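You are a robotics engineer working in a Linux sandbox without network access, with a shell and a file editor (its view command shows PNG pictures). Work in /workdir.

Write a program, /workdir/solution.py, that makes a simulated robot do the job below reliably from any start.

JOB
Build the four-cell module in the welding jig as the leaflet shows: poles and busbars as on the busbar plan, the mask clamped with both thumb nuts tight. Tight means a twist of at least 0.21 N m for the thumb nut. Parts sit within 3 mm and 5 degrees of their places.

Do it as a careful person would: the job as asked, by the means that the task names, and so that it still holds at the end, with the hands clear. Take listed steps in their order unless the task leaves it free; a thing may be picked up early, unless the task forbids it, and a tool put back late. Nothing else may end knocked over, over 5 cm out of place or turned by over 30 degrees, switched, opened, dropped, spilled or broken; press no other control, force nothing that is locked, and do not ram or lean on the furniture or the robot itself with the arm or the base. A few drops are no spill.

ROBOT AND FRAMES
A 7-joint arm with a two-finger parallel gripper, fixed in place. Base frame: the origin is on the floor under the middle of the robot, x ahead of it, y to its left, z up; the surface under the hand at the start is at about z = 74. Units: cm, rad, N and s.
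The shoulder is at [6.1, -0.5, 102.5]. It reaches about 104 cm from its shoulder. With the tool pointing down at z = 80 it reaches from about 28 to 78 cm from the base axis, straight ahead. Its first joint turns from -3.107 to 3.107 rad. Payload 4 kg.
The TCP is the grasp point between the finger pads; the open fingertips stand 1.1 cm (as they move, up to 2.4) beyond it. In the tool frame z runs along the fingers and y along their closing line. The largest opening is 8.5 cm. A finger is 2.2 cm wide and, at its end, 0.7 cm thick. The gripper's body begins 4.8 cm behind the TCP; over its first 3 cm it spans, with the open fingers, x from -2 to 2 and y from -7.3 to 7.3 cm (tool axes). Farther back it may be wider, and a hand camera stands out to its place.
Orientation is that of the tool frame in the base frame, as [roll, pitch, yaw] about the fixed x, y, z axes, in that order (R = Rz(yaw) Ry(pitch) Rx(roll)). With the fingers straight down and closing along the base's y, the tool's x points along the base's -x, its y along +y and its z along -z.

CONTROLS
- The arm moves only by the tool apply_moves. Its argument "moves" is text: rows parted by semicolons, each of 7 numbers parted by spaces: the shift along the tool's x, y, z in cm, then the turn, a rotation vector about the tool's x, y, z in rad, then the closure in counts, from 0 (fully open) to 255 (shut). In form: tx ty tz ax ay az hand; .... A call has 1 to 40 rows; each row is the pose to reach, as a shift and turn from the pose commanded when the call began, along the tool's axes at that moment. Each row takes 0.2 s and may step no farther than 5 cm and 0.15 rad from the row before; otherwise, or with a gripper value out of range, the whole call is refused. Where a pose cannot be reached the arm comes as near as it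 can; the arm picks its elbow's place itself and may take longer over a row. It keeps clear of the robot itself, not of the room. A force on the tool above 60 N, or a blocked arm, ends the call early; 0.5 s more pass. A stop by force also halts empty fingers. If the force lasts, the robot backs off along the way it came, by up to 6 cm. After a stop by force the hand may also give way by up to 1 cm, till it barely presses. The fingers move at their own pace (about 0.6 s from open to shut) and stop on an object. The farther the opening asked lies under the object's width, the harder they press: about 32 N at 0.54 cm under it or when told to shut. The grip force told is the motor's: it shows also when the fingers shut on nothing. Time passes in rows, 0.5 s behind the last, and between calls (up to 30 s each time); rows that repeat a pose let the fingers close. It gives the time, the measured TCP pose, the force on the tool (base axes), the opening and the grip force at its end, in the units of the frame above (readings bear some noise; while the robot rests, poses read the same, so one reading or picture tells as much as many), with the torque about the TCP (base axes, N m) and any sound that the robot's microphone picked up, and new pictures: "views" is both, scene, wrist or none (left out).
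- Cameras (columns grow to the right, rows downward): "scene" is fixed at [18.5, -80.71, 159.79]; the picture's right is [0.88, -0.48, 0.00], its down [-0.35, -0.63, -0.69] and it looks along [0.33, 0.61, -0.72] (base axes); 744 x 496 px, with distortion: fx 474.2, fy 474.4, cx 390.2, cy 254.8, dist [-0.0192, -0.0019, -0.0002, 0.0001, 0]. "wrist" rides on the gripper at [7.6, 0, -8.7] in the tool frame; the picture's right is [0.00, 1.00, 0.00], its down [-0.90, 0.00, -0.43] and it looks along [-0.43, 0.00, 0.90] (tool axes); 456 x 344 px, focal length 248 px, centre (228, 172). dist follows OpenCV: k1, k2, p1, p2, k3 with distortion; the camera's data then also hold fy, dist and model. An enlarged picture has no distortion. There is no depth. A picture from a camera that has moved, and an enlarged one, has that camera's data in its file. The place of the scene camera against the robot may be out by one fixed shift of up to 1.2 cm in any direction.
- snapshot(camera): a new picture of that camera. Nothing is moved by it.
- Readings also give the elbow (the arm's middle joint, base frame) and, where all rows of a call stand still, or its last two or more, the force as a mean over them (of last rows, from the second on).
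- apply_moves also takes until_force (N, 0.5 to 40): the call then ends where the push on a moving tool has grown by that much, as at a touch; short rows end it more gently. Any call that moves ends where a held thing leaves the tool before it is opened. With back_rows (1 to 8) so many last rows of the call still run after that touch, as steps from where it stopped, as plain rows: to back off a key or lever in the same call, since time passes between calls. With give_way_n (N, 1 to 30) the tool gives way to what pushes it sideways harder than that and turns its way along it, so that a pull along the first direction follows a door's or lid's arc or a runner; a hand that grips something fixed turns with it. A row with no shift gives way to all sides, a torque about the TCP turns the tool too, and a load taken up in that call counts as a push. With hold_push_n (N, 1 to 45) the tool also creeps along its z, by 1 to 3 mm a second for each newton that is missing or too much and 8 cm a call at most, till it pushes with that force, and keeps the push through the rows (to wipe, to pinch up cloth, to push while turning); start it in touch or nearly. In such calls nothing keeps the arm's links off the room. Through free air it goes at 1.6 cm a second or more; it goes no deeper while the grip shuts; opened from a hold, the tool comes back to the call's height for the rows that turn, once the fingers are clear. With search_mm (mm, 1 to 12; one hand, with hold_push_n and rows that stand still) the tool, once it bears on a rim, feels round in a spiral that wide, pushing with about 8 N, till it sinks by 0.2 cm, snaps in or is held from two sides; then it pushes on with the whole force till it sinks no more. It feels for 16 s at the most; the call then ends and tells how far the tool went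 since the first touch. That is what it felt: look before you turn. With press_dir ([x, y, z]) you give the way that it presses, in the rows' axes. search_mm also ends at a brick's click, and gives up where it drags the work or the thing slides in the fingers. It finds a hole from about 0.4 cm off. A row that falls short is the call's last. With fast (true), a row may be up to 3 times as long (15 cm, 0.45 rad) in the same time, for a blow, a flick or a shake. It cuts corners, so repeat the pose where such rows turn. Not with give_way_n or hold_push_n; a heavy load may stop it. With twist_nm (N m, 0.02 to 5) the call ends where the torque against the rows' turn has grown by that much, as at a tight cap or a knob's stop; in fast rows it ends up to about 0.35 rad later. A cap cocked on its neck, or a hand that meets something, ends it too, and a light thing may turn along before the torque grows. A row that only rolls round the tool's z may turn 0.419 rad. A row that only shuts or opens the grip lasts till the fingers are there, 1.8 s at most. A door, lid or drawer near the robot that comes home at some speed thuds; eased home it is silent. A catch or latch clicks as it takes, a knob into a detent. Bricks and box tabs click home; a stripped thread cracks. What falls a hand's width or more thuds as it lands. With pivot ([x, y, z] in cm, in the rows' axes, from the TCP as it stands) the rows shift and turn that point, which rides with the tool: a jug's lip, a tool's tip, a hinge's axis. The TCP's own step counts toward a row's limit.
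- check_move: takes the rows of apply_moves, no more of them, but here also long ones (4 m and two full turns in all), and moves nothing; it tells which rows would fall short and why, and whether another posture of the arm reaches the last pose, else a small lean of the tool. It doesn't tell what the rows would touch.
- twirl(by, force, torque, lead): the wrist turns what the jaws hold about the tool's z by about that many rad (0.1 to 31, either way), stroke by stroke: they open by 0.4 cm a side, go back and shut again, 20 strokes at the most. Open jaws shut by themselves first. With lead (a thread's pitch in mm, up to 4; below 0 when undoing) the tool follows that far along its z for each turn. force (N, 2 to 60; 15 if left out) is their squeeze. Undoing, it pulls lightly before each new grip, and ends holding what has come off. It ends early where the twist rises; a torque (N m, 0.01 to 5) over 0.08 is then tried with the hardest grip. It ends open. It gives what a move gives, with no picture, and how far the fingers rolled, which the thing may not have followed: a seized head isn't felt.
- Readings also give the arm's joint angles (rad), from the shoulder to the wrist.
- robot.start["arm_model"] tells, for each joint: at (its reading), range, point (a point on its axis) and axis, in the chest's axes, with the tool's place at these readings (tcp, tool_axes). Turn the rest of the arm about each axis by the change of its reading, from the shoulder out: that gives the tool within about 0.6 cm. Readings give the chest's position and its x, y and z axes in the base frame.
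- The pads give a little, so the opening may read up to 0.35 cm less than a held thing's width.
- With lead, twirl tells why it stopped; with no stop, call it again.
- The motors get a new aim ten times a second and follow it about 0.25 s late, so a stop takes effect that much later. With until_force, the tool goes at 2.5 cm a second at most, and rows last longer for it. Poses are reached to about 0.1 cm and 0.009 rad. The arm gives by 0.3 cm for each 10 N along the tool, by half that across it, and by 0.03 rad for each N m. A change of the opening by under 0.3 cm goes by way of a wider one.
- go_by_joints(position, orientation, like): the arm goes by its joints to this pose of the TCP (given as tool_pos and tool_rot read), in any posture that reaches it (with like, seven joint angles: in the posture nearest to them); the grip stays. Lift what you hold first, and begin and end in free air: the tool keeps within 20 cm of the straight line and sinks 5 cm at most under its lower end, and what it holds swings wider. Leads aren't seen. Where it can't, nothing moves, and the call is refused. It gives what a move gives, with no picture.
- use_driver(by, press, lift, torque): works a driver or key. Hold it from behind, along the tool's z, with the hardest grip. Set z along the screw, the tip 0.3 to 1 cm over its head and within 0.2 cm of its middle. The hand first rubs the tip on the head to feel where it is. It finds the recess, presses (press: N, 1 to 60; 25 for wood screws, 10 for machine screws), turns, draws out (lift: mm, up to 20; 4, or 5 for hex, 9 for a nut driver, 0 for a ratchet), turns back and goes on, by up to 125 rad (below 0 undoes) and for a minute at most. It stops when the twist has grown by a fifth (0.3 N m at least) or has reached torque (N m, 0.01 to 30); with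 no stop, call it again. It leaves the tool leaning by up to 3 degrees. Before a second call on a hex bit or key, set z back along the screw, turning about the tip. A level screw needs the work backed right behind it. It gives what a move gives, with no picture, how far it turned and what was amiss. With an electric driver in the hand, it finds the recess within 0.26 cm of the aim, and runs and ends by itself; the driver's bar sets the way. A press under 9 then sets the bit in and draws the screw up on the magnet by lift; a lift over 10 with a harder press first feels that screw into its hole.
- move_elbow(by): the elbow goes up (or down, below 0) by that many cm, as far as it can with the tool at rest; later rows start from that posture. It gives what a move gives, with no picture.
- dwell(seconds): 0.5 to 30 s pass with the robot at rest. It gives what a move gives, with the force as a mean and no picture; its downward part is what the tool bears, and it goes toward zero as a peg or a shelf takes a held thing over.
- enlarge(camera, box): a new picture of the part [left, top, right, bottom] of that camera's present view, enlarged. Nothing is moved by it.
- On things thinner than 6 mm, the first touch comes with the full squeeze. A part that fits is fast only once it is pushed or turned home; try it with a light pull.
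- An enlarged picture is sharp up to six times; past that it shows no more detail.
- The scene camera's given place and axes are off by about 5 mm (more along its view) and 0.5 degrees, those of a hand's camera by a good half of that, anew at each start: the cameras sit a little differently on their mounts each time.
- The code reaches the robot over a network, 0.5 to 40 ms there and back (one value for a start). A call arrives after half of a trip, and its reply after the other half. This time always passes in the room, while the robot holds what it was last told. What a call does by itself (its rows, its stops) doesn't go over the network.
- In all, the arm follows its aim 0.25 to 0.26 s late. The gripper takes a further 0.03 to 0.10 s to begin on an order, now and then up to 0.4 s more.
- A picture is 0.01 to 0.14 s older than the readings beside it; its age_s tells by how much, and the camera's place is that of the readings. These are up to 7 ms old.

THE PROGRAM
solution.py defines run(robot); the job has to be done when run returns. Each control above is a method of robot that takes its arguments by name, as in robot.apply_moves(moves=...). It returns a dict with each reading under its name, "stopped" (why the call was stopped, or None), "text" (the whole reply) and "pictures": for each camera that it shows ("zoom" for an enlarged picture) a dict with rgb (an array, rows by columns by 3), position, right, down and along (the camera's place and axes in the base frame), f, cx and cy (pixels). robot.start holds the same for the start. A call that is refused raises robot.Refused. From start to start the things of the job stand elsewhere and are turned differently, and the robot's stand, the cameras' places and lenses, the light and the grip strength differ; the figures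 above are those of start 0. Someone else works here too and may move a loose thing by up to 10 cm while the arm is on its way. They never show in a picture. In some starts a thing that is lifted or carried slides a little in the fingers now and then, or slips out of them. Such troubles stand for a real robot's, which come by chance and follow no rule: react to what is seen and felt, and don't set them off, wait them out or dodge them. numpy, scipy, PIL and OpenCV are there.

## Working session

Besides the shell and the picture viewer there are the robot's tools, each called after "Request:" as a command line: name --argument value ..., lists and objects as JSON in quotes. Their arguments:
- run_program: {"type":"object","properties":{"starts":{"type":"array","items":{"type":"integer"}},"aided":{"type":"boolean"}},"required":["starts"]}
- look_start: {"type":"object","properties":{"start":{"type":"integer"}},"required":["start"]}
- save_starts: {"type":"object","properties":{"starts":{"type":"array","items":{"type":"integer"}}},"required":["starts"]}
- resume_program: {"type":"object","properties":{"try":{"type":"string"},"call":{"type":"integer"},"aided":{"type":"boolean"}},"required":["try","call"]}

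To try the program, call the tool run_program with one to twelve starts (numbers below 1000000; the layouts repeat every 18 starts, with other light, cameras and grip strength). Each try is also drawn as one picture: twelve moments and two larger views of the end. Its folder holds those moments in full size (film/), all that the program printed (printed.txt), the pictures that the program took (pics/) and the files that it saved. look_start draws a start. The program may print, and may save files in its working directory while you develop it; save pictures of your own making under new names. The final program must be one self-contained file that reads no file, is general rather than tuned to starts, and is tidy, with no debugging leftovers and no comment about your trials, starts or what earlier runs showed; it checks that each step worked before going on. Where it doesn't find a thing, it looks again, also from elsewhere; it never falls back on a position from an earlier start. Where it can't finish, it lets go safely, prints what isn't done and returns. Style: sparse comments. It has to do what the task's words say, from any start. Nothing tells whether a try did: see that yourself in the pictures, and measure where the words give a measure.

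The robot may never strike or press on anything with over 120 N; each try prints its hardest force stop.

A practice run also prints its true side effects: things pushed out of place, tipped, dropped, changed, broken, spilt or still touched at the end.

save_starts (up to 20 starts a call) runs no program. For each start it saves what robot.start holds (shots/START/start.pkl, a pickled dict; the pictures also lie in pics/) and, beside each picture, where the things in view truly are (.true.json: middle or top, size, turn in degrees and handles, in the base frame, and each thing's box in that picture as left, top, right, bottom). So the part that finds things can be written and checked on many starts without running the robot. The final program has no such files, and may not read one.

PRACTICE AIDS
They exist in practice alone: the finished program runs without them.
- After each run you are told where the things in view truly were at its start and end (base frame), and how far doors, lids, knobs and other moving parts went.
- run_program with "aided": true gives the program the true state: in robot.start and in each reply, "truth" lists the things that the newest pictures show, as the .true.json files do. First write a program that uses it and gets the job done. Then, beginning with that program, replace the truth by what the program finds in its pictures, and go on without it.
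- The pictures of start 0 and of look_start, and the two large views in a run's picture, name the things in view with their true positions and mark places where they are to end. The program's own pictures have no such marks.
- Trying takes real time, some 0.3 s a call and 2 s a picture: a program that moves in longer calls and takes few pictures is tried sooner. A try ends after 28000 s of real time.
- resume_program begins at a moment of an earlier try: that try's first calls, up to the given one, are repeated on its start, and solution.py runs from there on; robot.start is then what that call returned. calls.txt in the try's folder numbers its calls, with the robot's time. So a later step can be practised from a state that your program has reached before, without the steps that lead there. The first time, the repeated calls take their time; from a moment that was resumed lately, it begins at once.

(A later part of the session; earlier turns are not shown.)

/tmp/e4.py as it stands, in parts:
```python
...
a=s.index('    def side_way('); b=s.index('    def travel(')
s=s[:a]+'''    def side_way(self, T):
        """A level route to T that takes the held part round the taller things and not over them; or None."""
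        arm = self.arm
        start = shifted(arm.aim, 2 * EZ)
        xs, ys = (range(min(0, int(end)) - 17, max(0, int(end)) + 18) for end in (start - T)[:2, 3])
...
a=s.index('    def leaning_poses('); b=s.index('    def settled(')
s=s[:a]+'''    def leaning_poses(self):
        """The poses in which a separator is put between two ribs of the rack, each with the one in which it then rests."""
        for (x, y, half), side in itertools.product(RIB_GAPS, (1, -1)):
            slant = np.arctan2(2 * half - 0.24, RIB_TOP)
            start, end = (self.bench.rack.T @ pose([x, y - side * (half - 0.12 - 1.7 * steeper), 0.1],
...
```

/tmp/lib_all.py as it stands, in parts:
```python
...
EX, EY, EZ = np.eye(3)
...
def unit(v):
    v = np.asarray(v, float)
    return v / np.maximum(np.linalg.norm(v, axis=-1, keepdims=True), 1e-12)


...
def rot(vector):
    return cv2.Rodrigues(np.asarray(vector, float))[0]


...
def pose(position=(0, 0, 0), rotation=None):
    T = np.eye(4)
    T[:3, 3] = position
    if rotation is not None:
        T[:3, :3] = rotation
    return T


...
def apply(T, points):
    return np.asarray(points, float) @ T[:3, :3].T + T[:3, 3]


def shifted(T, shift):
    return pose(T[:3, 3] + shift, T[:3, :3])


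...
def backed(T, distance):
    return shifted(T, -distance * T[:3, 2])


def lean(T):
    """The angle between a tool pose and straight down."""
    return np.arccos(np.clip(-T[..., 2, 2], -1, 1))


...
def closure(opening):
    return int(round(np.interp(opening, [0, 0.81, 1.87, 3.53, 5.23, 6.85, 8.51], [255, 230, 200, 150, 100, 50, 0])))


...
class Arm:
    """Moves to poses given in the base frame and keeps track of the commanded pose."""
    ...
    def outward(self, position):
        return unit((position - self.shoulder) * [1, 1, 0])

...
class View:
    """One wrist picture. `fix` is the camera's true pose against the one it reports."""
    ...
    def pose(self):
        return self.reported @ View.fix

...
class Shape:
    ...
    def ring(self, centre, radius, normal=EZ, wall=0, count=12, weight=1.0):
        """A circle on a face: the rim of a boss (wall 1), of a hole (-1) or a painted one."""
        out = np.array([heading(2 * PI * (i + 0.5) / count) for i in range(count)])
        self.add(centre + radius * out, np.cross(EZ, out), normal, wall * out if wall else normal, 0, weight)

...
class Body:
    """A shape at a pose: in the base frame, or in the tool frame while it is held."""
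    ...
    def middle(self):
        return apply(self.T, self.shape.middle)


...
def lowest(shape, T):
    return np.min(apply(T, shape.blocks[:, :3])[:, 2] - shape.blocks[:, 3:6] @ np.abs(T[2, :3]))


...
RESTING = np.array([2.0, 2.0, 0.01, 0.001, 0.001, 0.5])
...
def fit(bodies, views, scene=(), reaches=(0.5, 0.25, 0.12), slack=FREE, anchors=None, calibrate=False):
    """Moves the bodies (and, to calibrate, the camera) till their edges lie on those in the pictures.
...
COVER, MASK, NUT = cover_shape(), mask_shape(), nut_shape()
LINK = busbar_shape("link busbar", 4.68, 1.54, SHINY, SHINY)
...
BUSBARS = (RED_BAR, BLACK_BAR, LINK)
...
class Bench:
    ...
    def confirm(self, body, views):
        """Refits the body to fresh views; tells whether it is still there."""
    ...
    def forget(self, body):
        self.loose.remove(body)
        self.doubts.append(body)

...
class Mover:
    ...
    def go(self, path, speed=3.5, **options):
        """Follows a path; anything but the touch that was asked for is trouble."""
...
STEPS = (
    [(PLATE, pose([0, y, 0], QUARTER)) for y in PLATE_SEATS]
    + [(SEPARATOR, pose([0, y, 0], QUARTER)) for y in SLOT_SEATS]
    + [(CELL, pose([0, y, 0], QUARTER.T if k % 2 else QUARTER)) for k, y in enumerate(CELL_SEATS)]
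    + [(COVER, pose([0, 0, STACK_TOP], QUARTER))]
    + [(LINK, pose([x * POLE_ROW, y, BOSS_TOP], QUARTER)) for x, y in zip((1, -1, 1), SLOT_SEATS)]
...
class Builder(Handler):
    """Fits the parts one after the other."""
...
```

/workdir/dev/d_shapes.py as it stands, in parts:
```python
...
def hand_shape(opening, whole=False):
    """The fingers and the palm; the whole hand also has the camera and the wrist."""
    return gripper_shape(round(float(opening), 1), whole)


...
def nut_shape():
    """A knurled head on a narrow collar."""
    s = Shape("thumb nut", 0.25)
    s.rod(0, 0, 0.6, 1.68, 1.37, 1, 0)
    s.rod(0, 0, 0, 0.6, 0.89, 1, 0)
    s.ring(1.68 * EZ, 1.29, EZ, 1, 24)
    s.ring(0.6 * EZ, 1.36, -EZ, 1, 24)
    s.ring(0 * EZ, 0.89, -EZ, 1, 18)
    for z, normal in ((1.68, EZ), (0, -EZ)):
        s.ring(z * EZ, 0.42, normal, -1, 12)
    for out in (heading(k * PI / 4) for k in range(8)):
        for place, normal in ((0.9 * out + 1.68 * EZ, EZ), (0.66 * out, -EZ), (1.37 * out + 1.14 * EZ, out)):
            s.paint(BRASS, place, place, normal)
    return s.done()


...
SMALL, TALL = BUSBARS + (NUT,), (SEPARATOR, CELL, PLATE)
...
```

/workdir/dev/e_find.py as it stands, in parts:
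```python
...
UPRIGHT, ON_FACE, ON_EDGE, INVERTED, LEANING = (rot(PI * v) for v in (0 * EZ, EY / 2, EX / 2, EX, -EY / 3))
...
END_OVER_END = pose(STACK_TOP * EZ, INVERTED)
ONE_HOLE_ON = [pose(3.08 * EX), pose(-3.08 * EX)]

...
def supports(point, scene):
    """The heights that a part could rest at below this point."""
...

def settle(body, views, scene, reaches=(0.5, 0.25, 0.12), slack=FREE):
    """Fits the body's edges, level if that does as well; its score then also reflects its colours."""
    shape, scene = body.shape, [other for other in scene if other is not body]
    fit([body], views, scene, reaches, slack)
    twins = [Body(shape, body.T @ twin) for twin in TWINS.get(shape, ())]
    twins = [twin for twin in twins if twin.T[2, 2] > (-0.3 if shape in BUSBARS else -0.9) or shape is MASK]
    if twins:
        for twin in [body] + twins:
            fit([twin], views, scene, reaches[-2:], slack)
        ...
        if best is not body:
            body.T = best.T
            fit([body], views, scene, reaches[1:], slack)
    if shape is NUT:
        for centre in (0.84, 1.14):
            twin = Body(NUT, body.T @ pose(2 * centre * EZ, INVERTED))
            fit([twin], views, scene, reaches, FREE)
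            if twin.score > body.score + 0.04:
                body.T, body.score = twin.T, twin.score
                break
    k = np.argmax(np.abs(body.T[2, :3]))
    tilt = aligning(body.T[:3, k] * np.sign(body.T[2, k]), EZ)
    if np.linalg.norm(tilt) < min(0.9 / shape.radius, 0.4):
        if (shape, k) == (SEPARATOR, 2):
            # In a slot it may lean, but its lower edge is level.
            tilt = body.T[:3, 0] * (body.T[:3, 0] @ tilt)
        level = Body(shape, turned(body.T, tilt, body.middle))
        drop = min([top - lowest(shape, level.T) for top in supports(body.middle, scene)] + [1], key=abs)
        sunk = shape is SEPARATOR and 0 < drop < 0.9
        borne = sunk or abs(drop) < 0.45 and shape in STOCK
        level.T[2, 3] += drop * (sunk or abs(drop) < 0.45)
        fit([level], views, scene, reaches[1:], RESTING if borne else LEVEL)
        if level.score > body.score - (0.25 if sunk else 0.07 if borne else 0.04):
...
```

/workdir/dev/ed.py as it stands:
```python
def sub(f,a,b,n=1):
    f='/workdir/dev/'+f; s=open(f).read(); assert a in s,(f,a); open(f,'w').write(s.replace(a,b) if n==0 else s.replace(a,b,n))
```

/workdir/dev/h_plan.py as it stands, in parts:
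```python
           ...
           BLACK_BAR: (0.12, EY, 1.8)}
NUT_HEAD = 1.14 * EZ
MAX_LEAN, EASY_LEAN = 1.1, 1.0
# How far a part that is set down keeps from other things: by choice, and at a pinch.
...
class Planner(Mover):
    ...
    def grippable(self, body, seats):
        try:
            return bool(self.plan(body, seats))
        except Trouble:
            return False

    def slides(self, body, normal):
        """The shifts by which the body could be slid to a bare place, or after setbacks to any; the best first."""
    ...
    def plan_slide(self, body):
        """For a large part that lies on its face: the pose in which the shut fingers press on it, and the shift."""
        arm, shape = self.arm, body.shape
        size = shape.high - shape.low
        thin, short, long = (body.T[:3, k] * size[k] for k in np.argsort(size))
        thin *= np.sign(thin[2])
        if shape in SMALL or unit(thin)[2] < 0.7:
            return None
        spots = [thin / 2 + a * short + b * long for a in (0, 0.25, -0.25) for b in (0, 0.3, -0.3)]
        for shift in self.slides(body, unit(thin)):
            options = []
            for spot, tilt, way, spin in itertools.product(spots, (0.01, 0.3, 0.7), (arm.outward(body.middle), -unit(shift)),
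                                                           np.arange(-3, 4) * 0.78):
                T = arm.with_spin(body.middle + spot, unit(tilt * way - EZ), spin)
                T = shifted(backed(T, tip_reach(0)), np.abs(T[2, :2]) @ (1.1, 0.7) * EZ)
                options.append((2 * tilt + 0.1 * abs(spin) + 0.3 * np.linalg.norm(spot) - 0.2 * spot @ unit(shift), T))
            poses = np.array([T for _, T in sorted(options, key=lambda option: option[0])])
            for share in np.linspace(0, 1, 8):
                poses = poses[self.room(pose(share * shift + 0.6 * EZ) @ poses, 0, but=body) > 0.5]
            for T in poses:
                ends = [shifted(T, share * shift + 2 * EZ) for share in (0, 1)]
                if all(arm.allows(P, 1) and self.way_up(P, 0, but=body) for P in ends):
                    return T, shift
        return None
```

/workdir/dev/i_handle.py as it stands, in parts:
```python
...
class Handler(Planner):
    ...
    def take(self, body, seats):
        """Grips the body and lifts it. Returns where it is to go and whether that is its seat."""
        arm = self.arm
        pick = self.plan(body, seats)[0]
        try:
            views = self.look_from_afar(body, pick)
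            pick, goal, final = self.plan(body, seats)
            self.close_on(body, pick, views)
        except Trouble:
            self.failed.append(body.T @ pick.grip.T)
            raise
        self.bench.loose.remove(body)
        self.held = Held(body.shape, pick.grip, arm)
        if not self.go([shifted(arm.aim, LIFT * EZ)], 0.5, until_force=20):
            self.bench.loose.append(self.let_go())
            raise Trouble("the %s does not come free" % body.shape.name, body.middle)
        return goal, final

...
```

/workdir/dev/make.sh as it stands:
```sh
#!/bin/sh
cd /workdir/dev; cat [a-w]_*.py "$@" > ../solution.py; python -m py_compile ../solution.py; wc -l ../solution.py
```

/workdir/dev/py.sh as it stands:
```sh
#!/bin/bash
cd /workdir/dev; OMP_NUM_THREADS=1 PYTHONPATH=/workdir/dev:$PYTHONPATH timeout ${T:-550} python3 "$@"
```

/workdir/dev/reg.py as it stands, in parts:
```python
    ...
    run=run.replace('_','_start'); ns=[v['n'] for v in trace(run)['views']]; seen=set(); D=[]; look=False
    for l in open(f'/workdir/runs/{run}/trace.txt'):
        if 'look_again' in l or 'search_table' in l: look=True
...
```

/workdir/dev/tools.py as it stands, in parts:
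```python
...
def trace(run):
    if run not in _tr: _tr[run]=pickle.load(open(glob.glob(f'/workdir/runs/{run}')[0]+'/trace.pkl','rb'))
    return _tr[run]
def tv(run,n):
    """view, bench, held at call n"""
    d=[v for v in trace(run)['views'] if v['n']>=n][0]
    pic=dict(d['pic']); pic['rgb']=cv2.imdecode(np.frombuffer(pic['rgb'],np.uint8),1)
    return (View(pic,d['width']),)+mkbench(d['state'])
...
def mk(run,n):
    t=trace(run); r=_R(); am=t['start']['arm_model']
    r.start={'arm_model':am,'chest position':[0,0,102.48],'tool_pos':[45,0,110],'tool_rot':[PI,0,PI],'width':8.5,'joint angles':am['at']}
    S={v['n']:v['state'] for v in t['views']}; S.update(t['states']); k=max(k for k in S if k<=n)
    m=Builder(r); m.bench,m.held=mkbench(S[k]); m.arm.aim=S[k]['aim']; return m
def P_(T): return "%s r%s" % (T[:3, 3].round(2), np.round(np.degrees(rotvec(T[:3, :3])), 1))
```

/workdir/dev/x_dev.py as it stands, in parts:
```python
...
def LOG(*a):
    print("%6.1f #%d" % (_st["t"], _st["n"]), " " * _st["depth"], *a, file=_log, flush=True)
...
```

View /tmp/a.png

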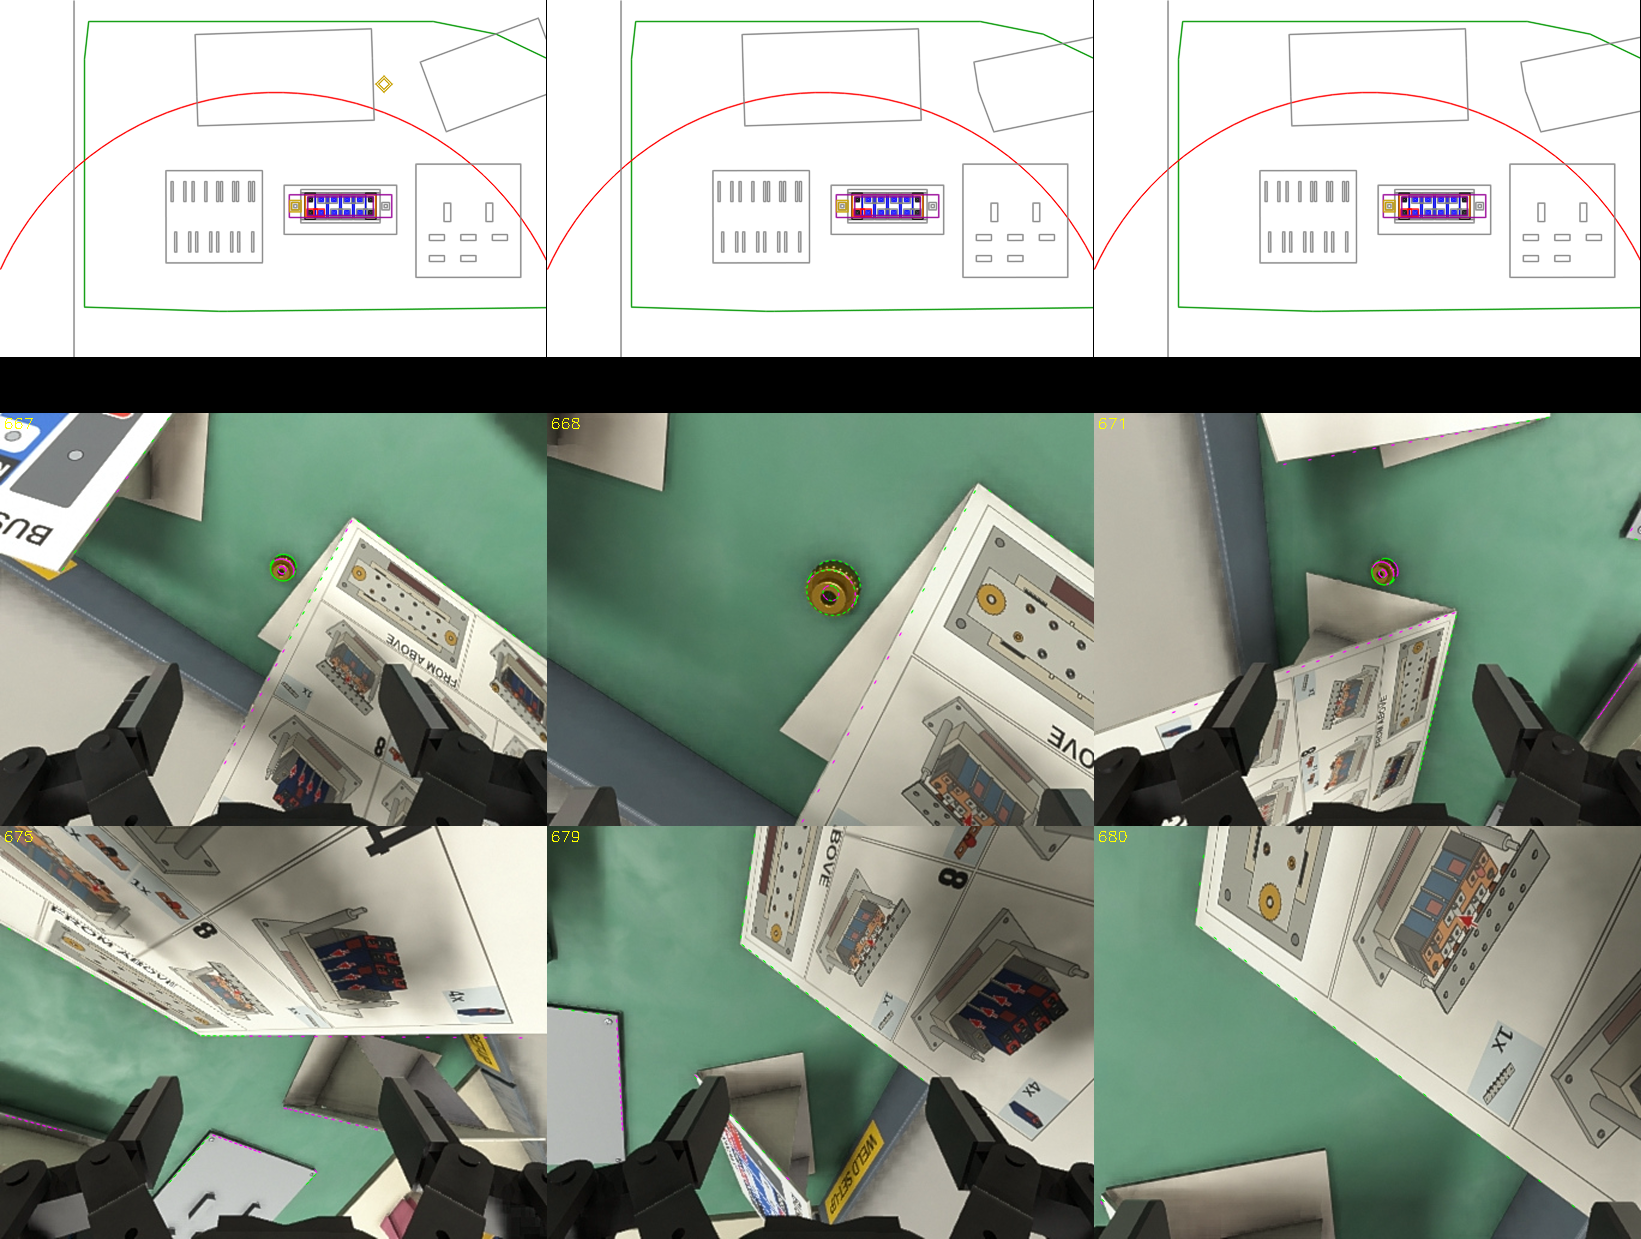

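```bash
cd /workdir/dev; sed -n '/STEP 10/,/STEP 15/p' ../runs/035_start165/trace.txt | sed 's/  */ /g; s/\[ /[/g; s/ \]/]/g' | grep -E "TROUBLE|confirm|seek|take|left at|inspect" | cut -c1-170 | head -90
```

```text
 676.5 #418 take link busbar[48.23 -38.67 75.79] r[0. -0. -96.7] 
 680.2 #421 confirm link busbar True [48.21 -38.67 75.79] r[-0. -0. -96.6] 0.74
 684.8 #425 confirm link busbar True [48.19 -38.64 75.79] r[-0. -0. -96.5] 0.78
 684.8 #425 confirm link busbar True [48.19 -38.65 75.79] r[-0. -0. -96.5] 0.78
 704.7 #441 left at [1.57 2.99 11.5] r[0.8 0.7 -90.1]
 711.1 #446 inspect link busbar [0.08 -0.02 0.19] r[0.2 -1.7 -0.3] 0.81 ev 131 views 2
 711.1 #446 take link busbar[48.55 -53.91 75.79] r[0. 0. -89.6] 
 717.1 #449 confirm link busbar True [48.52 -53.94 75.79] r[-0. -0. -90.] 0.77
 721.5 #453 confirm link busbar True [48.51 -53.96 75.79] r[-0. -0. -89.9] 0.82
 721.5 #453 confirm link busbar True [48.51 -53.95 75.79] r[-0. -0. -90.] 0.82
 744.2 #469 left at [-1.55 -0.08 11.41] r[0. -0.2 89.9]
 750.5 #474 inspect link busbar [-0.01 -0.03 0.11] r[-0.3 -1.3 -0.5] 0.84 ev 127 views 2
 750.5 #474 take link busbar[71.33 -52.02 76.16] r[52. -53.9 -74.2] 
 755.9 #477 confirm link busbar True [71.43 -52.07 76.16] r[53.4 -50.5 -72.] 0.54
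 765.7 #481 confirm link busbar False [71.43 -52.07 76.16] r[53.4 -50.5 -72.] 0.54
 765.7 #481 TROUBLE take the link busbar is no longer where it was
 783.9 #498 confirm mask True [61.74 -46.45 74.8] r[0. 0. -89.9] 0.67
 783.9 #498 confirm link busbar True [71.49 -52.11 76.06] r[54. -49.5 -72.5] 0.52
 783.9 #498 take link busbar[71.49 -52.11 76.06] r[54. -49.5 -72.5] 
 790.5 #501 confirm link busbar True [71.43 -52.08 76.07] r[55.2 -50.4 -72.2] 0.52
 795.1 #505 confirm link busbar True [71.44 -52.1 76.05] r[54.7 -48.7 -72.8] 0.55
 795.1 #505 confirm link busbar True [71.44 -52.1 76.06] r[54.8 -48.9 -72.4] 0.52
 801.4 #509 TROUBLE take the grip on the link busbar is 0.0 cm wide
 821.1 #526 confirm mask True [61.74 -46.46 74.79] r[0. 0. -89.9] 0.69
 821.1 #526 confirm link busbar True [71.77 -52.37 76.02] r[54.5 -47.9 -72.4] 0.46
 821.1 #526 take link busbar[71.77 -52.37 76.02] r[54.5 -47.9 -72.4] 
 829.6 #529 confirm link busbar True [71.74 -52.3 76.01] r[54. -48.4 -72.7] 0.57
 834.5 #533 confirm link busbar True [71.93 -52.28 76.01] r[54. -48.5 -72.7] 0.57
 834.5 #533 confirm link busbar True [71.91 -52.28 76.01] r[54. -48.6 -73.] 0.54
 839.9 #537 TROUBLE take the grip on the link busbar is 0.0 cm wide
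 859.6 #554 confirm mask True [61.75 -46.47 74.79] r[0. 0. -90.] 0.68
 859.6 #554 take link busbar[71.91 -52.28 76.01] r[54. -48.6 -73.] 
 864.3 #557 confirm link busbar True [71.96 -52.3 76.02] r[54. -48.6 -73.2] 0.45
 869.0 #561 confirm link busbar False [71.96 -52.3 76.02] r[54. -48.6 -73.2] 0.45
 869.0 #561 TROUBLE take the link busbar is no longer where it was
 887.8 #578 confirm mask True [61.75 -46.46 74.8] r[0. 0. -90.] 0.68
 887.8 #578 take link busbar[71.96 -52.3 76.02] r[54. -48.6 -73.2] 
 894.2 #581 confirm link busbar True [71.64 -52.32 75.97] r[53.5 -48.8 -73.1] 0.49
 898.7 #585 confirm link busbar True [71.93 -52.29 75.93] r[54.1 -48.2 -73.2] 0.58
 898.7 #585 confirm link busbar True [71.93 -52.29 75.93] r[54. -48.2 -73.2] 0.55
 904.9 #589 TROUBLE take the grip on the link busbar is 0.0 cm wide
 924.7 #606 seek plan 1 179 ['[71.54 -54.45 74.5] r[3.7 -59.8 6.2] 0.89'] cpu 1
 924.7 #606 confirm mask True [61.75 -46.47 74.8] r[0. 0. -90.] 0.66
 924.7 #606 confirm link busbar True [72.31 -52.48 75.83] r[53.2 -46.6 -72.1] 0.51
 924.7 #606 take link busbar[72.31 -52.48 75.83] r[53.2 -46.6 -72.1] 
 930.1 #609 confirm link busbar False [72.31 -52.48 75.83] r[53.2 -46.6 -72.1] 0.51
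 930.1 #609 TROUBLE take the link busbar is no longer where it was
 947.5 #626 confirm mask True [61.76 -46.46 74.8] r[0. 0. -90.] 0.67
 947.5 #626 confirm link busbar True [72.33 -52.46 75.81] r[53.2 -46.4 -71.8] 0.52
 947.5 #626 take link busbar[72.33 -52.46 75.81] r[53.2 -46.4 -71.8] 
 958.3 #629 confirm link busbar True [71.21 -53.23 75.75] r[52.7 -43.2 -72.7] 0.42
 968.4 #633 confirm link busbar False [71.21 -53.23 75.75] r[52.7 -43.2 -72.7] 0.42
 968.4 #633 TROUBLE take the link busbar is no longer where it was
 988.5 #650 confirm mask True [61.76 -46.47 74.8] r[0. 0. -90.] 0.66
 988.5 #650 confirm link busbar False [71.21 -53.23 75.75] r[52.7 -43.2 -72.7] 0.42
 988.5 #650 seek link busbar 1 2467 [] cpu 3
 988.5 #650 seek link busbar 1 9402 [] cpu 10
 988.5 #650 seek link busbar 1 2467 tumbled [] cpu 4
 988.5 #650 seek link busbar 1 9402 tumbled [] cpu 13
1036.4 #667 confirm mask True [61.76 -46.46 74.8] r[0. 0. -90.] 0.68
1036.4 #667 seek link busbar 1 2467 [] cpu 3
1036.4 #667 seek link busbar 1 2467 tumbled [] cpu 3
1060.8 #684 confirm mask True [61.69 -46.46 74.79] r[0. 0. -90.] 0.64
1060.8 #684 confirm red end busbar True [43.55 -39. 75.79] r[0. -0. -89.9] 0.72
1060.8 #684 confirm black end busbar True [43.54 -46.46 75.79] r[-0. -0. 90.1] 0.65
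1060.8 #684 seek link busbar 1 2462 ['[49.53 -46.16 75.38] r[41. 40.1 83.7] 0.55'] cpu 3
1060.8 #684 take link busbar[49.53 -46.16 75.38] r[41. 40.1 83.7] 
1068.3 #687 confirm link busbar True [49.57 -46.15 75.36] r[39.9 39.7 83.6] 0.83
1073.0 #691 confirm link busbar False [49.57 -46.15 75.36] r[39.9 39.7 83.6] 0.83
1073.0 #691 TROUBLE take the link busbar is no longer where it was
1091.4 #708 confirm mask True [61.68 -46.43 74.79] r[0. 0. -89.9] 0.68
1091.4 #708 confirm red end busbar True [43.53 -38.97 75.79] r[0. -0. -89.9] 0.76
1091.4 #708 confirm black end busbar True [43.54 -46.44 75.79] r[-0. -0. 90.] 0.72
1091.4 #708 confirm link busbar False [49.57 -46.15 75.36] r[39.9 39.7 83.6] 0.83
1091.4 #708 seek link busbar 1 2461 ['[56.5 -46.88 74.79] r[0. -0. 93.5] 0.65'] cpu 3
1091.4 #708 take link busbar[56.5 -46.88 74.79] r[0. -0. 93.5] 
1101.1 #711 confirm link busbar True [56.55 -46.9 74.79] r[-0. -0. 93.5] 0.81
1106.5 #715 confirm link busbar True [56.48 -46.93 74.67] r[-0.8 -0.4 93.6] 0.77
1106.5 #715 confirm link busbar True [56.54 -46.91 74.79] r[-0. -0. 93.9] 0.76
1122.8 #725 left at [12.5 -2.57 -1.3] r[-0. 0. 67.7]
1122.8 #725 take link busbar[68.49 -18.5 73.99] r[0. -0. 67.7] 
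1128.4 #728 confirm link busbar True [68.56 -18.51 73.99] r[0. -0. 67.7] 0.76
1132.8 #732 confirm link busbar True [68.49 -18.62 73.87] r[1.1 -0.8 67.7] 0.78
1132.8 #732 confirm link busbar True [68.55 -18.51 73.99] r[0. -0. 67.8] 0.75
1150.0 #745 left at [1.59 -3.11 11.5] r[-0. 0.3 89.9]
1156.5 #750 inspect link busbar [0.01 0.03 0.16] r[0.3 -1.7 -0.5] 0.80 ev 137 views 2
1156.5 #750 take red end busbar[43.53 -38.97 75.79] r[0. -0. -89.9] 
1160.5 #753 confirm red end busbar True [43.5 -38.93 75.79] r[-0. -0. -89.8] 0.80
1164.9 #757 confirm red end busbar True [43.49 -38.93 75.79] r[-0. -0. -89.9] 0.84
1164.9 #757 confirm red end busbar True [43.49 -38.93 75.79] r[-0. -0. -89.9] 0.86
```

```bash
cd /workdir/dev; for k in 161 157 165; do echo == $k; sed -n '/STEP 16/,$p' ../runs/035_start$k/trace.txt | sed 's/  */ /g; s/\[ /[/g; s/ \]/]/g' | grep -E "TROUBLE|confirm|seek|take|left at" | cut -c1-150 | head -34; done
```

```text
== 161
1022.6 #680 take thumb nut[26.22 -41.95 73.95] r[0. -0. 44.7] 
1028.0 #683 confirm thumb nut True [26.19 -41.98 73.95] r[0. -0. 44.7] 0.59
1033.0 #687 confirm thumb nut True [26.21 -41.95 73.95] r[-0. -0. 44.7] 0.76
1033.0 #687 confirm thumb nut True [26.2 -41.97 73.95] r[0. 0. 44.7] 0.72
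1052.7 #701 left at [-0. 10.77 14.32] r[0.1 -0. 0.]
1228.2 #712 take thumb nut[35.99 -66.31 73.95] r[-0. 0. 5.8] 
1236.3 #715 confirm thumb nut True [36.02 -66.35 73.95] r[0. -0. 5.8] 0.80
1241.7 #719 confirm thumb nut True [36.04 -66.33 73.95] r[-0. -0. 5.8] 0.76
1241.7 #719 confirm thumb nut True [36.03 -66.34 73.95] r[-0. -0. 5.8] 0.81
1259.6 #729 left at [12.6 -8.52 -1.23] r[-0.2 -0.1 112.4]
1259.6 #729 take thumb nut[58.62 -24.54 73.96] r[-0.1 -0.1 112.4] 
1264.9 #732 confirm thumb nut True [58.59 -24.59 73.95] r[0. 0. 112.4] 0.79
1269.8 #736 confirm thumb nut True [58.6 -24.6 73.95] r[0. -0. 112.4] 0.81
1269.8 #736 confirm thumb nut True [58.59 -24.59 73.95] r[-0. -0. 112.4] 0.83
1277.8 #740 TROUBLE hover the thumb nut slipped out of the fingers
1296.0 #757 seek thumb nut 1 1254 [] cpu 1
1296.0 #757 seek thumb nut 1 5025 ['[62.04 -34.21 73.43] r[-0. 0. 83.3] 0.66'] cpu 1
1296.0 #757 take thumb nut[62.04 -34.21 73.43] r[-0. 0. 83.3] 
1307.2 #760 confirm thumb nut True [61.9 -33.85 74.49] r[153.5 93.9 -0.] 0.82
1307.2 #760 TROUBLE plan the thumb nut cannot be gripped where it is
1328.4 #777 seek plan 1 175 ['[74.62 -42.49 74.44] r[-0.2 -60.1 -0.2] 0.89'] cpu 0
1328.4 #777 confirm thumb nut False [61.9 -33.85 74.49] r[153.5 93.9 -0.] 0.82
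1328.4 #777 seek thumb nut 1 1258 ['[62.04 -34.22 75.63] r[-163.8 74.6 -0.] 0.55'] cpu 1
1328.4 #777 take thumb nut[62.04 -34.22 75.63] r[-163.8 74.6 -0.] 
1343.3 #780 confirm thumb nut True [62.06 -34.21 75.63] r[163.8 -74.6 -0.] 0.83
1350.9 #784 confirm thumb nut True [62.05 -34.21 75.63] r[163.8 -74.6 -0.] 0.84
1350.9 #784 confirm thumb nut True [62.05 -34.21 75.63] r[163.8 -74.6 -0.] 0.88
1370.5 #794 left at [12.55 -7.6 0.06] r[89.7 -0. 0.1]
1370.5 #794 take thumb nut[58.57 -23.62 75.32] r[89.8 0. 0.1] 
1377.6 #797 confirm thumb nut True [58.57 -23.64 75.32] r[90. 0.7 0.8] 0.69
1384.1 #801 confirm thumb nut True [58.61 -23.78 75.32] r[90. -0.4 -0.3] 0.76
1384.1 #801 confirm thumb nut True [58.57 -23.65 75.32] r[90. 0.8 0.9] 0.70
1402.6 #811 left at [12.49 -8.52 -1.01] r[0.3 -0. 0.2]
1402.6 #811 take thumb nut[58.51 -24.54 73.96] r[0.3 0. 0.2] 
== 157
 912.0 #598 take thumb nut[43.25 -26.87 74.37] r[15.5 33.5 154.] 
 917.5 #601 confirm thumb nut True [43.16 -26.97 74.37] r[14. 32.6 154.5] 0.60
 922.9 #605 confirm thumb nut True [43.57 -26.45 75.53] r[111.9 129.9 4.4] 0.53
 922.9 #605 confirm thumb nut True [43.52 -26.44 73.98] r[-0. 0. 38.1] 0.84
 922.9 #605 TROUBLE take the thumb nut lies otherwise than it seemed
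 922.9 #605 take thumb nut[43.52 -26.44 73.98] r[-0. 0. 38.1] 
 930.6 #608 confirm thumb nut True [43.55 -26.43 73.98] r[0. -0. 38.1] 0.78
 935.5 #612 confirm thumb nut True [43.56 -26.43 73.98] r[0. 0. 38.1] 0.77
 935.5 #612 confirm thumb nut True [43.55 -26.43 73.98] r[0. 0. 38.1] 0.82
 954.5 #626 left at [0. 10.74 14.5] r[0. -0.1 0.]
1093.3 #636 take thumb nut[66.92 -33.65 73.98] r[-0. -0. 98.] 
1101.9 #639 confirm thumb nut True [66.9 -33.73 73.98] r[0. 0. 98.] 0.68
1106.6 #643 confirm thumb nut True [66.89 -33.69 73.98] r[0. 0. 98.] 0.62
1106.6 #643 confirm thumb nut True [66.83 -33.72 73.98] r[2.5 3.4 98.] 0.75
1125.2 #657 left at [-0.01 -10.76 14.32] r[0.1 -0.4 120.1]
== 165
1308.0 #860 take thumb nut[35.92 -31.9 73.79] r[-0.1 -0.7 -67.6] 
1313.1 #863 confirm thumb nut True [35.89 -31.96 73.99] r[-0. -0. -67.6] 0.78
1318.2 #867 confirm thumb nut True [35.92 -31.93 73.99] r[0. 0. -67.6] 0.77
1318.2 #867 confirm thumb nut True [35.9 -31.96 73.99] r[0. -0. -67.6] 0.81
1338.2 #881 left at [-0.04 10.78 14.36] r[0.1 -0.1 -120.]
1473.4 #889 take thumb nut[46.56 -27.04 74.27] r[23.4 -14.5 -53.8] 
1478.0 #892 confirm thumb nut True [45.6 -27.66 76.46] r[-141.2 88.1 -9.9] 0.56
1486.0 #896 confirm thumb nut True [46.24 -27.28 73.99] r[0. -0. -54.3] 0.70
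1486.0 #896 confirm thumb nut True [46.2 -27.27 73.99] r[0. -0. -54.3] 0.80
1486.0 #896 TROUBLE take the thumb nut lies otherwise than it seemed
1486.0 #896 take thumb nut[46.2 -27.27 73.99] r[0. -0. -54.3] 
1492.0 #899 confirm thumb nut True [46.22 -27.3 73.99] r[0. -0. -54.3] 0.77
1496.6 #903 confirm thumb nut True [46.23 -27.3 73.99] r[0. -0. -54.3] 0.72
1496.6 #903 confirm thumb nut True [46.22 -27.3 73.99] r[0. -0. -54.3] 0.79
1519.5 #917 left at [0. -10.77 14.33] r[0.2 0.1 180.]
```

```bash
cd /workdir/dev; cat > /tmp/e1.py <<'E'
from ed import sub
sub('e_find.py','''def settle(body, views,''','''def standing_nut(body, views, scene, reaches):
    """The best fit of a nut that stands, either way up, on what is below the body; or None."""
    head, tries = apply(body.T, NUT_HEAD), []
    sight = sum(unit(view.eye - head) for view in views)
    for top, rest in itertools.product(supports(head, scene), (UPRIGHT, INVERTED)):
        T = pose(head - rest @ NUT_HEAD, rest)
        rise = top - lowest(NUT, T)
        if abs(rise) < 1.6:
            tries.append(Body(NUT, shifted(T, rise * sight / sight[2])))
            fit(tries[-1:], views, scene, reaches, RESTING)
    return max(tries, key=lambda other: other.score, default=None)


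def settle(body, views,''')
sub('e_find.py','''                body.T, body.score = twin.T, twin.score
                break
''','''                body.T, body.score = twin.T, twin.score
                break
        standing = standing_nut(body, views, scene, reaches)
        sunk = min(supports(body.middle, scene), default=0) - lowest(NUT, body.T) > 0.7 - 0.5 * abs(body.T[2, 2]) ** 9
        if standing and standing.score > body.score - (0.3 if sunk else 0.07):
            body.T, body.score = standing.T, standing.score
''')
sub('h_plan.py','NUT_HEAD = 1.14 * EZ\n','')
sub('e_find.py','ONE_HOLE_ON = [','NUT_HEAD = 1.14 * EZ\nONE_HOLE_ON = [')
sub('i_handle.py','''            self.failed.append(body.T @ pick.grip.T)
''','''            self.failed.append(body.T @ pick.grip.T)
            if body.shape is LINK and body.score < 0.6 and self.setbacks:
                self.bench.forget(body)
''')
E
PYTHONPATH=/workdir/dev:$PYTHONPATH python /tmp/e1.py
cat > /tmp/q2.py <<'E'
from tools import *
import re,sys,time
runs=sys.argv[1:]
for run in runs:
    L=open(f'/workdir/runs/{run}/trace.txt').read().split('\n'); last=None; prev=None
    for l in L:
        if 'confirm thumb nut' in l:
            n=int(re.search(r'#(\d+)',l).group(1))
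            if n==last: continue
            last=n
            ns=[v['n'] for v in trace(run)['views'] if n-16<v['n']<=n]
            multi=len(ns)>=7 and n-1 in ns
            vs=[tv(run,k)[0] for k in (ns[::-1][::2][:4] if multi else [n])]
            v,B,h=tv(run,n)
            old=np.array([float(x) for x in re.search(r'\[(.*?)\]',l).group(1).split()])
            c=[b for b in B.loose if b.shape is NUT]
            if not c: continue
            b=min(c,key=lambda b:np.linalg.norm(b.T[:3,3]-old)); ok=B.confirm(b,vs)
            oldsc=float(l.split()[-1])
            if np.linalg.norm(b.T[:3,3]-old)>0.15 or abs(oldsc-b.score)>0.06:
                print(run[4:],n,len(vs),re.sub(' +',' ',l.split('nut')[1]),'=>',ok,b.T[:3,3].round(2),'up %.2f sc %.2f'%(b.T[2,2],b.score))
E
(./py.sh /tmp/q2.py 035_start162 035_start166 035_start161 > /tmp/o1 2>&1 &) ; sleep 1; ./py.sh /tmp/q2.py 035_start{156,157,158,159,160,163,164,165,167}; sleep 8; cat /tmp/o1
```

```text
start157 601 1  True [ 43.16 -26.97 74.37] r[ 14. 32.6 154.5] 0.60 => True [ 43.53 -26.42  73.98] up 1.00 sc 0.80
start157 605 1  True [ 43.57 -26.45 75.53] r[111.9 129.9 4.4] 0.53 => True [ 43.54 -26.47  73.98] up 1.00 sc 0.79
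start160 592 4  False [ 41.7 -26.31 74.74] r[ 4.8 50.6 151. ] 0.58 => True [ 41.91 -25.69  73.99] up 1.00 sc 0.72
start165 892 1  True [ 45.6 -27.66 76.46] r[-141.2 88.1 -9.9] 0.56 => True [ 46.19 -27.27  73.99] up 1.00 sc 0.76
start165 896 1  True [ 46.24 -27.28 73.99] r[ 0. -0. -54.3] 0.70 => False [ 45.6  -27.66  76.46] up -0.97 sc 0.56
start162 896 1  True [ 50.3 -53.25 74.99] r[179.6 12.1 -0. ] 0.81 => True [ 50.25 -53.34  75.67] up -1.00 sc 0.72
start162 900 1  True [ 50.14 -53.36 73.48] r[ 11.7 0.8 139. ] 0.70 => True [ 50.31 -53.37  75.67] up -1.00 sc 0.78
start162 903 1  True [ 50.22 -52.96 74.44] r[163.7 74.8 -0. ] 0.81 => True [ 50.27 -53.35  75.67] up -1.00 sc 0.74
start162 920 4  True [ 50.71 -53.3 73.16] r[-14.6 -6.7 107.6] 0.52 => True [ 50.26 -53.33  75.67] up -1.00 sc 0.69
start162 923 1  True [ 49.89 -53.26 74.33] r[163.7 74.8 0. ] 0.60 => True [ 50.32 -53.34  75.67] up -1.00 sc 0.55
start162 940 4  True [ 50.29 -53.33 73.44] r[ -0. 0. 122.2] 0.65 => True [ 50.24 -53.33  75.67] up -1.00 sc 0.68
start162 943 1  True [ 50.52 -53.48 74.87] r[178.5 -5.1 3.8] 0.81 => True [ 50.29 -53.35  75.67] up -1.00 sc 0.80
start162 960 4  True [ 50.66 -53.42 74.95] r[-179.9 5.2 0. ] 0.43 => True [ 50.26 -53.3   75.67] up -1.00 sc 0.67
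start162 980 1  True [ 50.09 -52.97 74.45] r[-81.6 160.4 -0. ] 0.84 => True [ 50.24 -53.33  75.67] up -1.00 sc 0.72
start162 997 4  True [ 50.42 -53.28 73.16] r[-0. -0. 83.1] 0.47 => True [ 50.26 -53.33  75.67] up -1.00 sc 0.69
start162 1000 1  True [ 50. -53.03 74.41] r[ 145.2 -106.4 0. ] 0.82 => True [ 50.29 -53.41  75.67] up -1.00 sc 0.71
start162 1017 4  False [ 50. -53.03 74.41] r[ 145.2 -106.4 0. ] 0.82 => True [ 50.24 -53.33  75.67] up -1.00 sc 0.70
start162 1020 1  True [ 50.3 -53.04 74.72] r[-168.5 -63.3 0. ] 0.79 => True [ 50.27 -53.35  75.67] up -1.00 sc 0.75
start162 1037 4  True [ 50.28 -53.35 73.44] r[-0. 0. -1.] 0.65 => True [ 50.25 -53.35  75.67] up -1.00 sc 0.69
start162 1040 1  True [ 49.85 -53.45 74.41] r[-143.8 108.3 -0. ] 0.63 => True [ 50.31 -53.33  75.67] up -1.00 sc 0.56
start162 1057 4  True [ 50.27 -53.33 73.44] r[ -0. -0. -21.7] 0.66 => True [ 50.24 -53.33  75.67] up -1.00 sc 0.69
start162 1060 1  True [ 50.5 -53.26 74.97] r[-104.6 146.5 -0. ] 0.80 => True [ 50.25 -53.37  75.67] up -1.00 sc 0.76
start162 1064 1  True [ 49.96 -53.01 74.94] r[ 104.6 -146.5 0. ] 0.76 => True [ 50.31 -53.39  75.67] up -1.00 sc 0.75
start162 1101 1  True [48.62 -6.27 74.92] r[-110.2 142.3 0. ] 0.81 => True [48.62 -6.52 75.67] up -1.00 sc 0.78
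start162 1118 4  True [48.62 -6.53 73.45] r[-0. 0. 57.8] 0.62 => True [48.61 -6.55 75.67] up -1.00 sc 0.71
start162 1121 1  True [48.63 -6.35 75.03] r[-127.1 127.4 0. ] 0.78 => True [48.61 -6.56 75.67] up -1.00 sc 0.79
start162 1125 1  True [48.34 -6.89 74.96] r[-127.1 127.4 0. ] 0.79 => True [48.68 -6.52 75.67] up -1.00 sc 0.71
start162 1128 1  True [48.34 -6.29 74.51] r[176.3 36.2 0. ] 0.84 => True [48.6  -6.54 75.67] up -1.00 sc 0.70
start162 1145 4  True [48.67 -6.33 73.06] r[ 0. 0. 41.] 0.42 => True [48.6  -6.53 75.67] up -1.00 sc 0.71
start162 1148 1  True [48.3 -6.32 74.44] r[156.5 88.9 0. ] 0.82 => True [48.63 -6.55 75.67] up -1.00 sc 0.66
start162 1165 4  True [48.86 -6.4 72.97] r[ 0. -0. 32.5] 0.48 => True [48.6  -6.54 75.67] up -1.00 sc 0.72
start162 1168 1  True [48.73 -6.31 74.79] r[-177. -5.9 1.3] 0.85 => True [48.59 -6.57 75.67] up -1.00 sc 0.77
start166 714 4  True [ 80.34 -25.58 73.89] r[ 47.9 -6.5 -16. ] 0.60 => True [ 80.15 -26.31  75.66] up -1.00 sc 0.73
start166 731 4  True [ 80.36 -25.57 73.85] r[ 46.4 -7.5 -16.5] 0.63 => True [ 80.14 -26.3   75.66] up -1.00 sc 0.74
start161 760 1  True [ 61.9 -33.85 74.49] r[153.5 93.9 -0. ] 0.82 => True [ 62.05 -34.2   75.63] up -1.00 sc 0.73
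start161 777 4  False [ 61.9 -33.85 74.49] r[153.5 93.9 -0. ] 0.82 => True [ 62.05 -34.23  75.63] up -1.00 sc 0.67
```

```bash
cd /workdir/dev; cat > /tmp/e1.py <<'E'
from ed import sub
sub('e_find.py','''        sunk = min(supports(body.middle, scene), default=0) - lowest(NUT, body.T) > 0.7 - 0.5 * abs(body.T[2, 2]) ** 9
''','''        sunk = body.middle[2] < min(supports(body.middle, scene), default=0) + 0.65
''')
sub('d_shapes.py','s.ring(0.6 * EZ, 1.36, -EZ, 1, 24)','s.ring(0.6 * EZ, 1.31, -EZ, 1, 24)')
sub('h_plan.py','''For a large part that lies on its face: the pose''','''For a part that lies on its face: the pose''')
sub('h_plan.py','''        if shape in SMALL or unit(thin)[2] < 0.7:
            return None
        spots = [thin / 2 + a * short + b * long for a in (0, 0.25, -0.25) for b in (0, 0.3, -0.3)]
''','''        if unit(thin)[2] < (0.95 if shape in SMALL else 0.7):
            return None
        spots = [thin / 2 + a * short + b * long for a in (0, 0.25, -0.25) for b in (0, 0.3, -0.3)]
        spots = spots[:1] if shape in SMALL else spots
        ways = [rot(angle * EZ) @ arm.outward(body.middle) for angle in (0, 0.5, -0.5)]
''')
sub('h_plan.py','''itertools.product(spots, (0.01, 0.3, 0.7), (arm.outward(body.middle), -unit(shift)),
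                                                           np.arange(-3, 4) * 0.78):''','''itertools.product(spots, (0.01, 0.3, 0.7), ways + [-unit(shift)], np.arange(-3, 4) * 0.78):''')
sub('h_plan.py','''np.abs(T[2, :2]) @ (1.1, 0.7) * EZ)''','''T[:3, :2] @ (np.clip(10 * T[2, :2], -1, 1) * (1.1, 0.7)))''')
E
PYTHONPATH=/workdir/dev:$PYTHONPATH python /tmp/e1.py
cat > /tmp/q3.py <<'E'
from tools import *
import time
m=mk('035_start166',731)
b=Body(NUT,pose([80.15,-26.31,75.66],INVERTED)); b.score=.7; m.bench.loose.append(b)
seats=m.seats(*STEPS[17])
for sb in (1,2):
    m.setbacks=sb
    t=time.time(); print(m.grippable(b,seats),time.time()-t)
    print(m.slides(b,EZ)[:6]); r=m.plan_slide(b); print(r and (P_(r[0]),lean(r[0]),r[1]),time.time()-t)
print(hand_shape(0,True).blocks)
E
./py.sh /tmp/q3.py;  ./py.sh /tmp/q2.py 035_start162 | cut -c1-140 | awk '{print $2,$NF,$(NF-2)}' | tr '\n' ';'; sed -n '/def busbar_shape/,/^$/p' d_shapes.py
```

```text
False 1.8925282955169678
[array([-19.,   0.,   0.]), array([-15.,   0.,   0.]), array([-13.858,  -5.74 ,   0.   ]), array([-11.,   0.,   0.])]
None 2.779487371444702
False 1.0483005046844482
[array([-19.,   0.,   0.]), array([-15.,   0.,   0.]), array([-13.858,  -5.74 ,   0.   ]), array([-17.554,  -7.271,   0.   ]), array([-11.,   0.,   0.])]
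None 1.8842425346374512
[[  0.      0.35    0.543   1.1     0.35    1.9     0.   ]
 [  0.      0.7     0.193   0.8     0.7     1.55    0.   ]
 [  0.      1.6    -2.957   1.6     1.4     1.6     0.   ]
 [  0.     -0.35    0.543   1.1     0.35    1.9     0.   ]
 [  0.     -0.7     0.193   0.8     0.7     1.55    0.   ]
 [  0.     -1.6    -2.957   1.6     1.4     1.6     0.   ]
 [  0.      0.     -7.2     2.      6.3     2.4     0.   ]
 [  0.      0.    -13.9     3.8     4.2     6.1     0.   ]
 [ -4.7     0.    -10.45    1.      1.6     1.95    0.   ]
 [  6.75    0.    -10.75    3.05    1.5     2.55    0.   ]
 [  3.85    0.    -15.3     3.85    4.6     2.      0.   ]
 [  0.      0.    -28.      4.8     4.8     8.      0.   ]]
896 0.82 -1.00;900 0.79 -1.00;903 0.76 -1.00;920 0.68 -1.00;923 0.57 -1.00;940 0.69 -1.00;943 0.77 -1.00;960 0.67 -1.00;980 0.80 -1.00;997 0.69 -1.00;1000 0.74 -1.00;1017 0.70 -1.00;1020 0.76 -1.00;1037 0.69 -1.00;1040 0.58 -1.00;1057 0.69 -1.00;1060 0.76 -1.00;1064 0.76 -1.00;1101 0.77 -1.00;1118 0.70 -1.00;1121 0.78 -1.00;1125 0.77 -1.00;1128 0.80 -1.00;1145 0.68 -1.00;1148 0.74 -1.00;1165 0.69 -1.00;1168 0.74 -1.00;def busbar_shape(name, length, span, colour, sleeve):
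    s = Shape(name, 0.25)
    s.box([-length / 2, -0.9, 0], [length / 2, 0.9, 0.15], 0.02)
    s.block([-0.445, -0.9, 0.15], [0.445, 0.9, 1.1])
    for k in (1, -1):
        for z, normal in ((0.15, EZ), (0, -EZ)):
            s.ring(np.array([k * span, 0, z]), 0.36, normal, -1, 10)
            for y in (-0.62, 0.62):
                s.paint(colour, [k * 0.6, y, z], [k * length / 2, y, z], normal, 0.5)
        s.line([k * 0.445, -0.9, 1.13], [k * 0.445, 0.9, 1.13], EZ, k * EX, 0.44)
        s.paint(sleeve, [k * 0.445, -0.8, 0.3], [k * 0.445, 0.8, 0.8], k * EX, 0.4)
        arch = [(0.445, 0.15), (0.445, 0.69), (0.36, 0.95), (0.15, 1.11), (-0.15, 1.11), (-0.36, 0.95),
                (-0.445, 0.69), (-0.445, 0.15)]
        for (x0, z0), (x1, z1) in zip(arch, arch[1:]):
            s.line([x0, k * 0.9, z0], [x1, k * 0.9, z1], k * EY, unit([z1 - z0, 0, x0 - x1]), weight=0.7)
            rim = [0.4 * (x0 + x1), k * 0.9, 0.46 * (z0 + z1)]
            s.paint(sleeve, rim, rim, k * EY)
        s.paint(colour, [-length / 2, k * 0.9, 0.075], [length / 2, k * 0.9, 0.075], k * EY, 0.4)
    s.paint(sleeve, [-0.3, -0.8, 1.1], [0.3, 0.8, 1.1], EZ, 0.35)
    return s.done()
```

```bash
cd /workdir/dev; sed -i 's/for angle in (0, 0.5, -0.5)\]/for angle in (0, 0.45, -0.45, 0.9, -0.9)]/' h_plan.py; ./py.sh /tmp/q3.py | head -6
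```

```text
False 1.4846420288085938
[array([-19.,   0.,   0.]), array([-15.,   0.,   0.]), array([-13.858,  -5.74 ,   0.   ]), array([-11.,   0.,   0.])]
('[ 79.59 -26.16  78.37] r[124.  110.9  51.7]', np.float64(0.6107259643892086), array([-13.858,  -5.74 ,   0.   ])) 2.253419876098633
False 0.9077274799346924
[array([-19.,   0.,   0.]), array([-15.,   0.,   0.]), array([-13.858,  -5.74 ,   0.   ]), array([-17.554,  -7.271,   0.   ]), array([-11.,   0.,   0.])]
('[ 79.59 -26.16  78.37] r[124.  110.9  51.7]', np.float64(0.6107259643892086), array([-13.858,  -5.74 ,   0.   ])) 1.6680493354797363
```

```bash
cd /workdir/dev; cat > /tmp/e1.py <<'E'
from ed import sub
sub('h_plan.py','''        if unit(thin)[2] < (0.95 if shape in SMALL else 0.7):
''','''        if unit(thin)[2] < (0.95 if shape in SMALL else 0.7) or body.middle[2] > self.bench.ground + 6:
''')
E
PYTHONPATH=/workdir/dev:$PYTHONPATH python /tmp/e1.py
cat > /tmp/x_drop2.py <<'E'

# practice only: lets go of small parts on their way to the jig, to rehearse the recovery
_D = dict(count=collections.Counter(), armed=False, rng=None)
_hov = Builder.hover
def _h(m, seat):
    if _D["rng"] is None:
        _D["rng"] = np.random.default_rng(int(abs(View.fix[0, 3]) * 1e6)); _D["first"] = _D["rng"].integers(1, 6)
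    k = "nut" if m.held.shape is NUT else "bar" if m.held.shape in BUSBARS else None
    _D["count"][k] += 1
    _D["armed"] = k == "nut" and _D["count"][k] in (1, 3, 4) or k == "bar" and _D["count"][k] == _D["first"]
    try: return _hov(m, seat)
    finally: _D["armed"] = False
Builder.hover = _h
_snd = Arm.send
def _s(a, poses, grips=None, **o):
    if _D["armed"] and len(poses) > 6:
        _D["armed"] = False
        k = int(_D["rng"].integers(3, len(poses) - 3))
        LOG("FORCED DROP", poses[k][:3, 3])
        _snd(a, poses[:k + 3], [a.grip] * k + [closure(min(a.width + 1.5, 8.5))] * 3)
        _snd(a, [a.aim] * 3, [255] * 3)
        return False
    return _snd(a, poses, grips, **o)
Arm.send = _s
def _c(m): m.clamped = True
Builder.clamp = _c
def _r(m, nut, seat): m.go([backed(m.arm.aim, 4)], 0.8)
Builder.run_down = _r
PATIENCE = 9
E
./make.sh x_dev.py /tmp/x_drop2.py
```

```text
2887 ../solution.py
```

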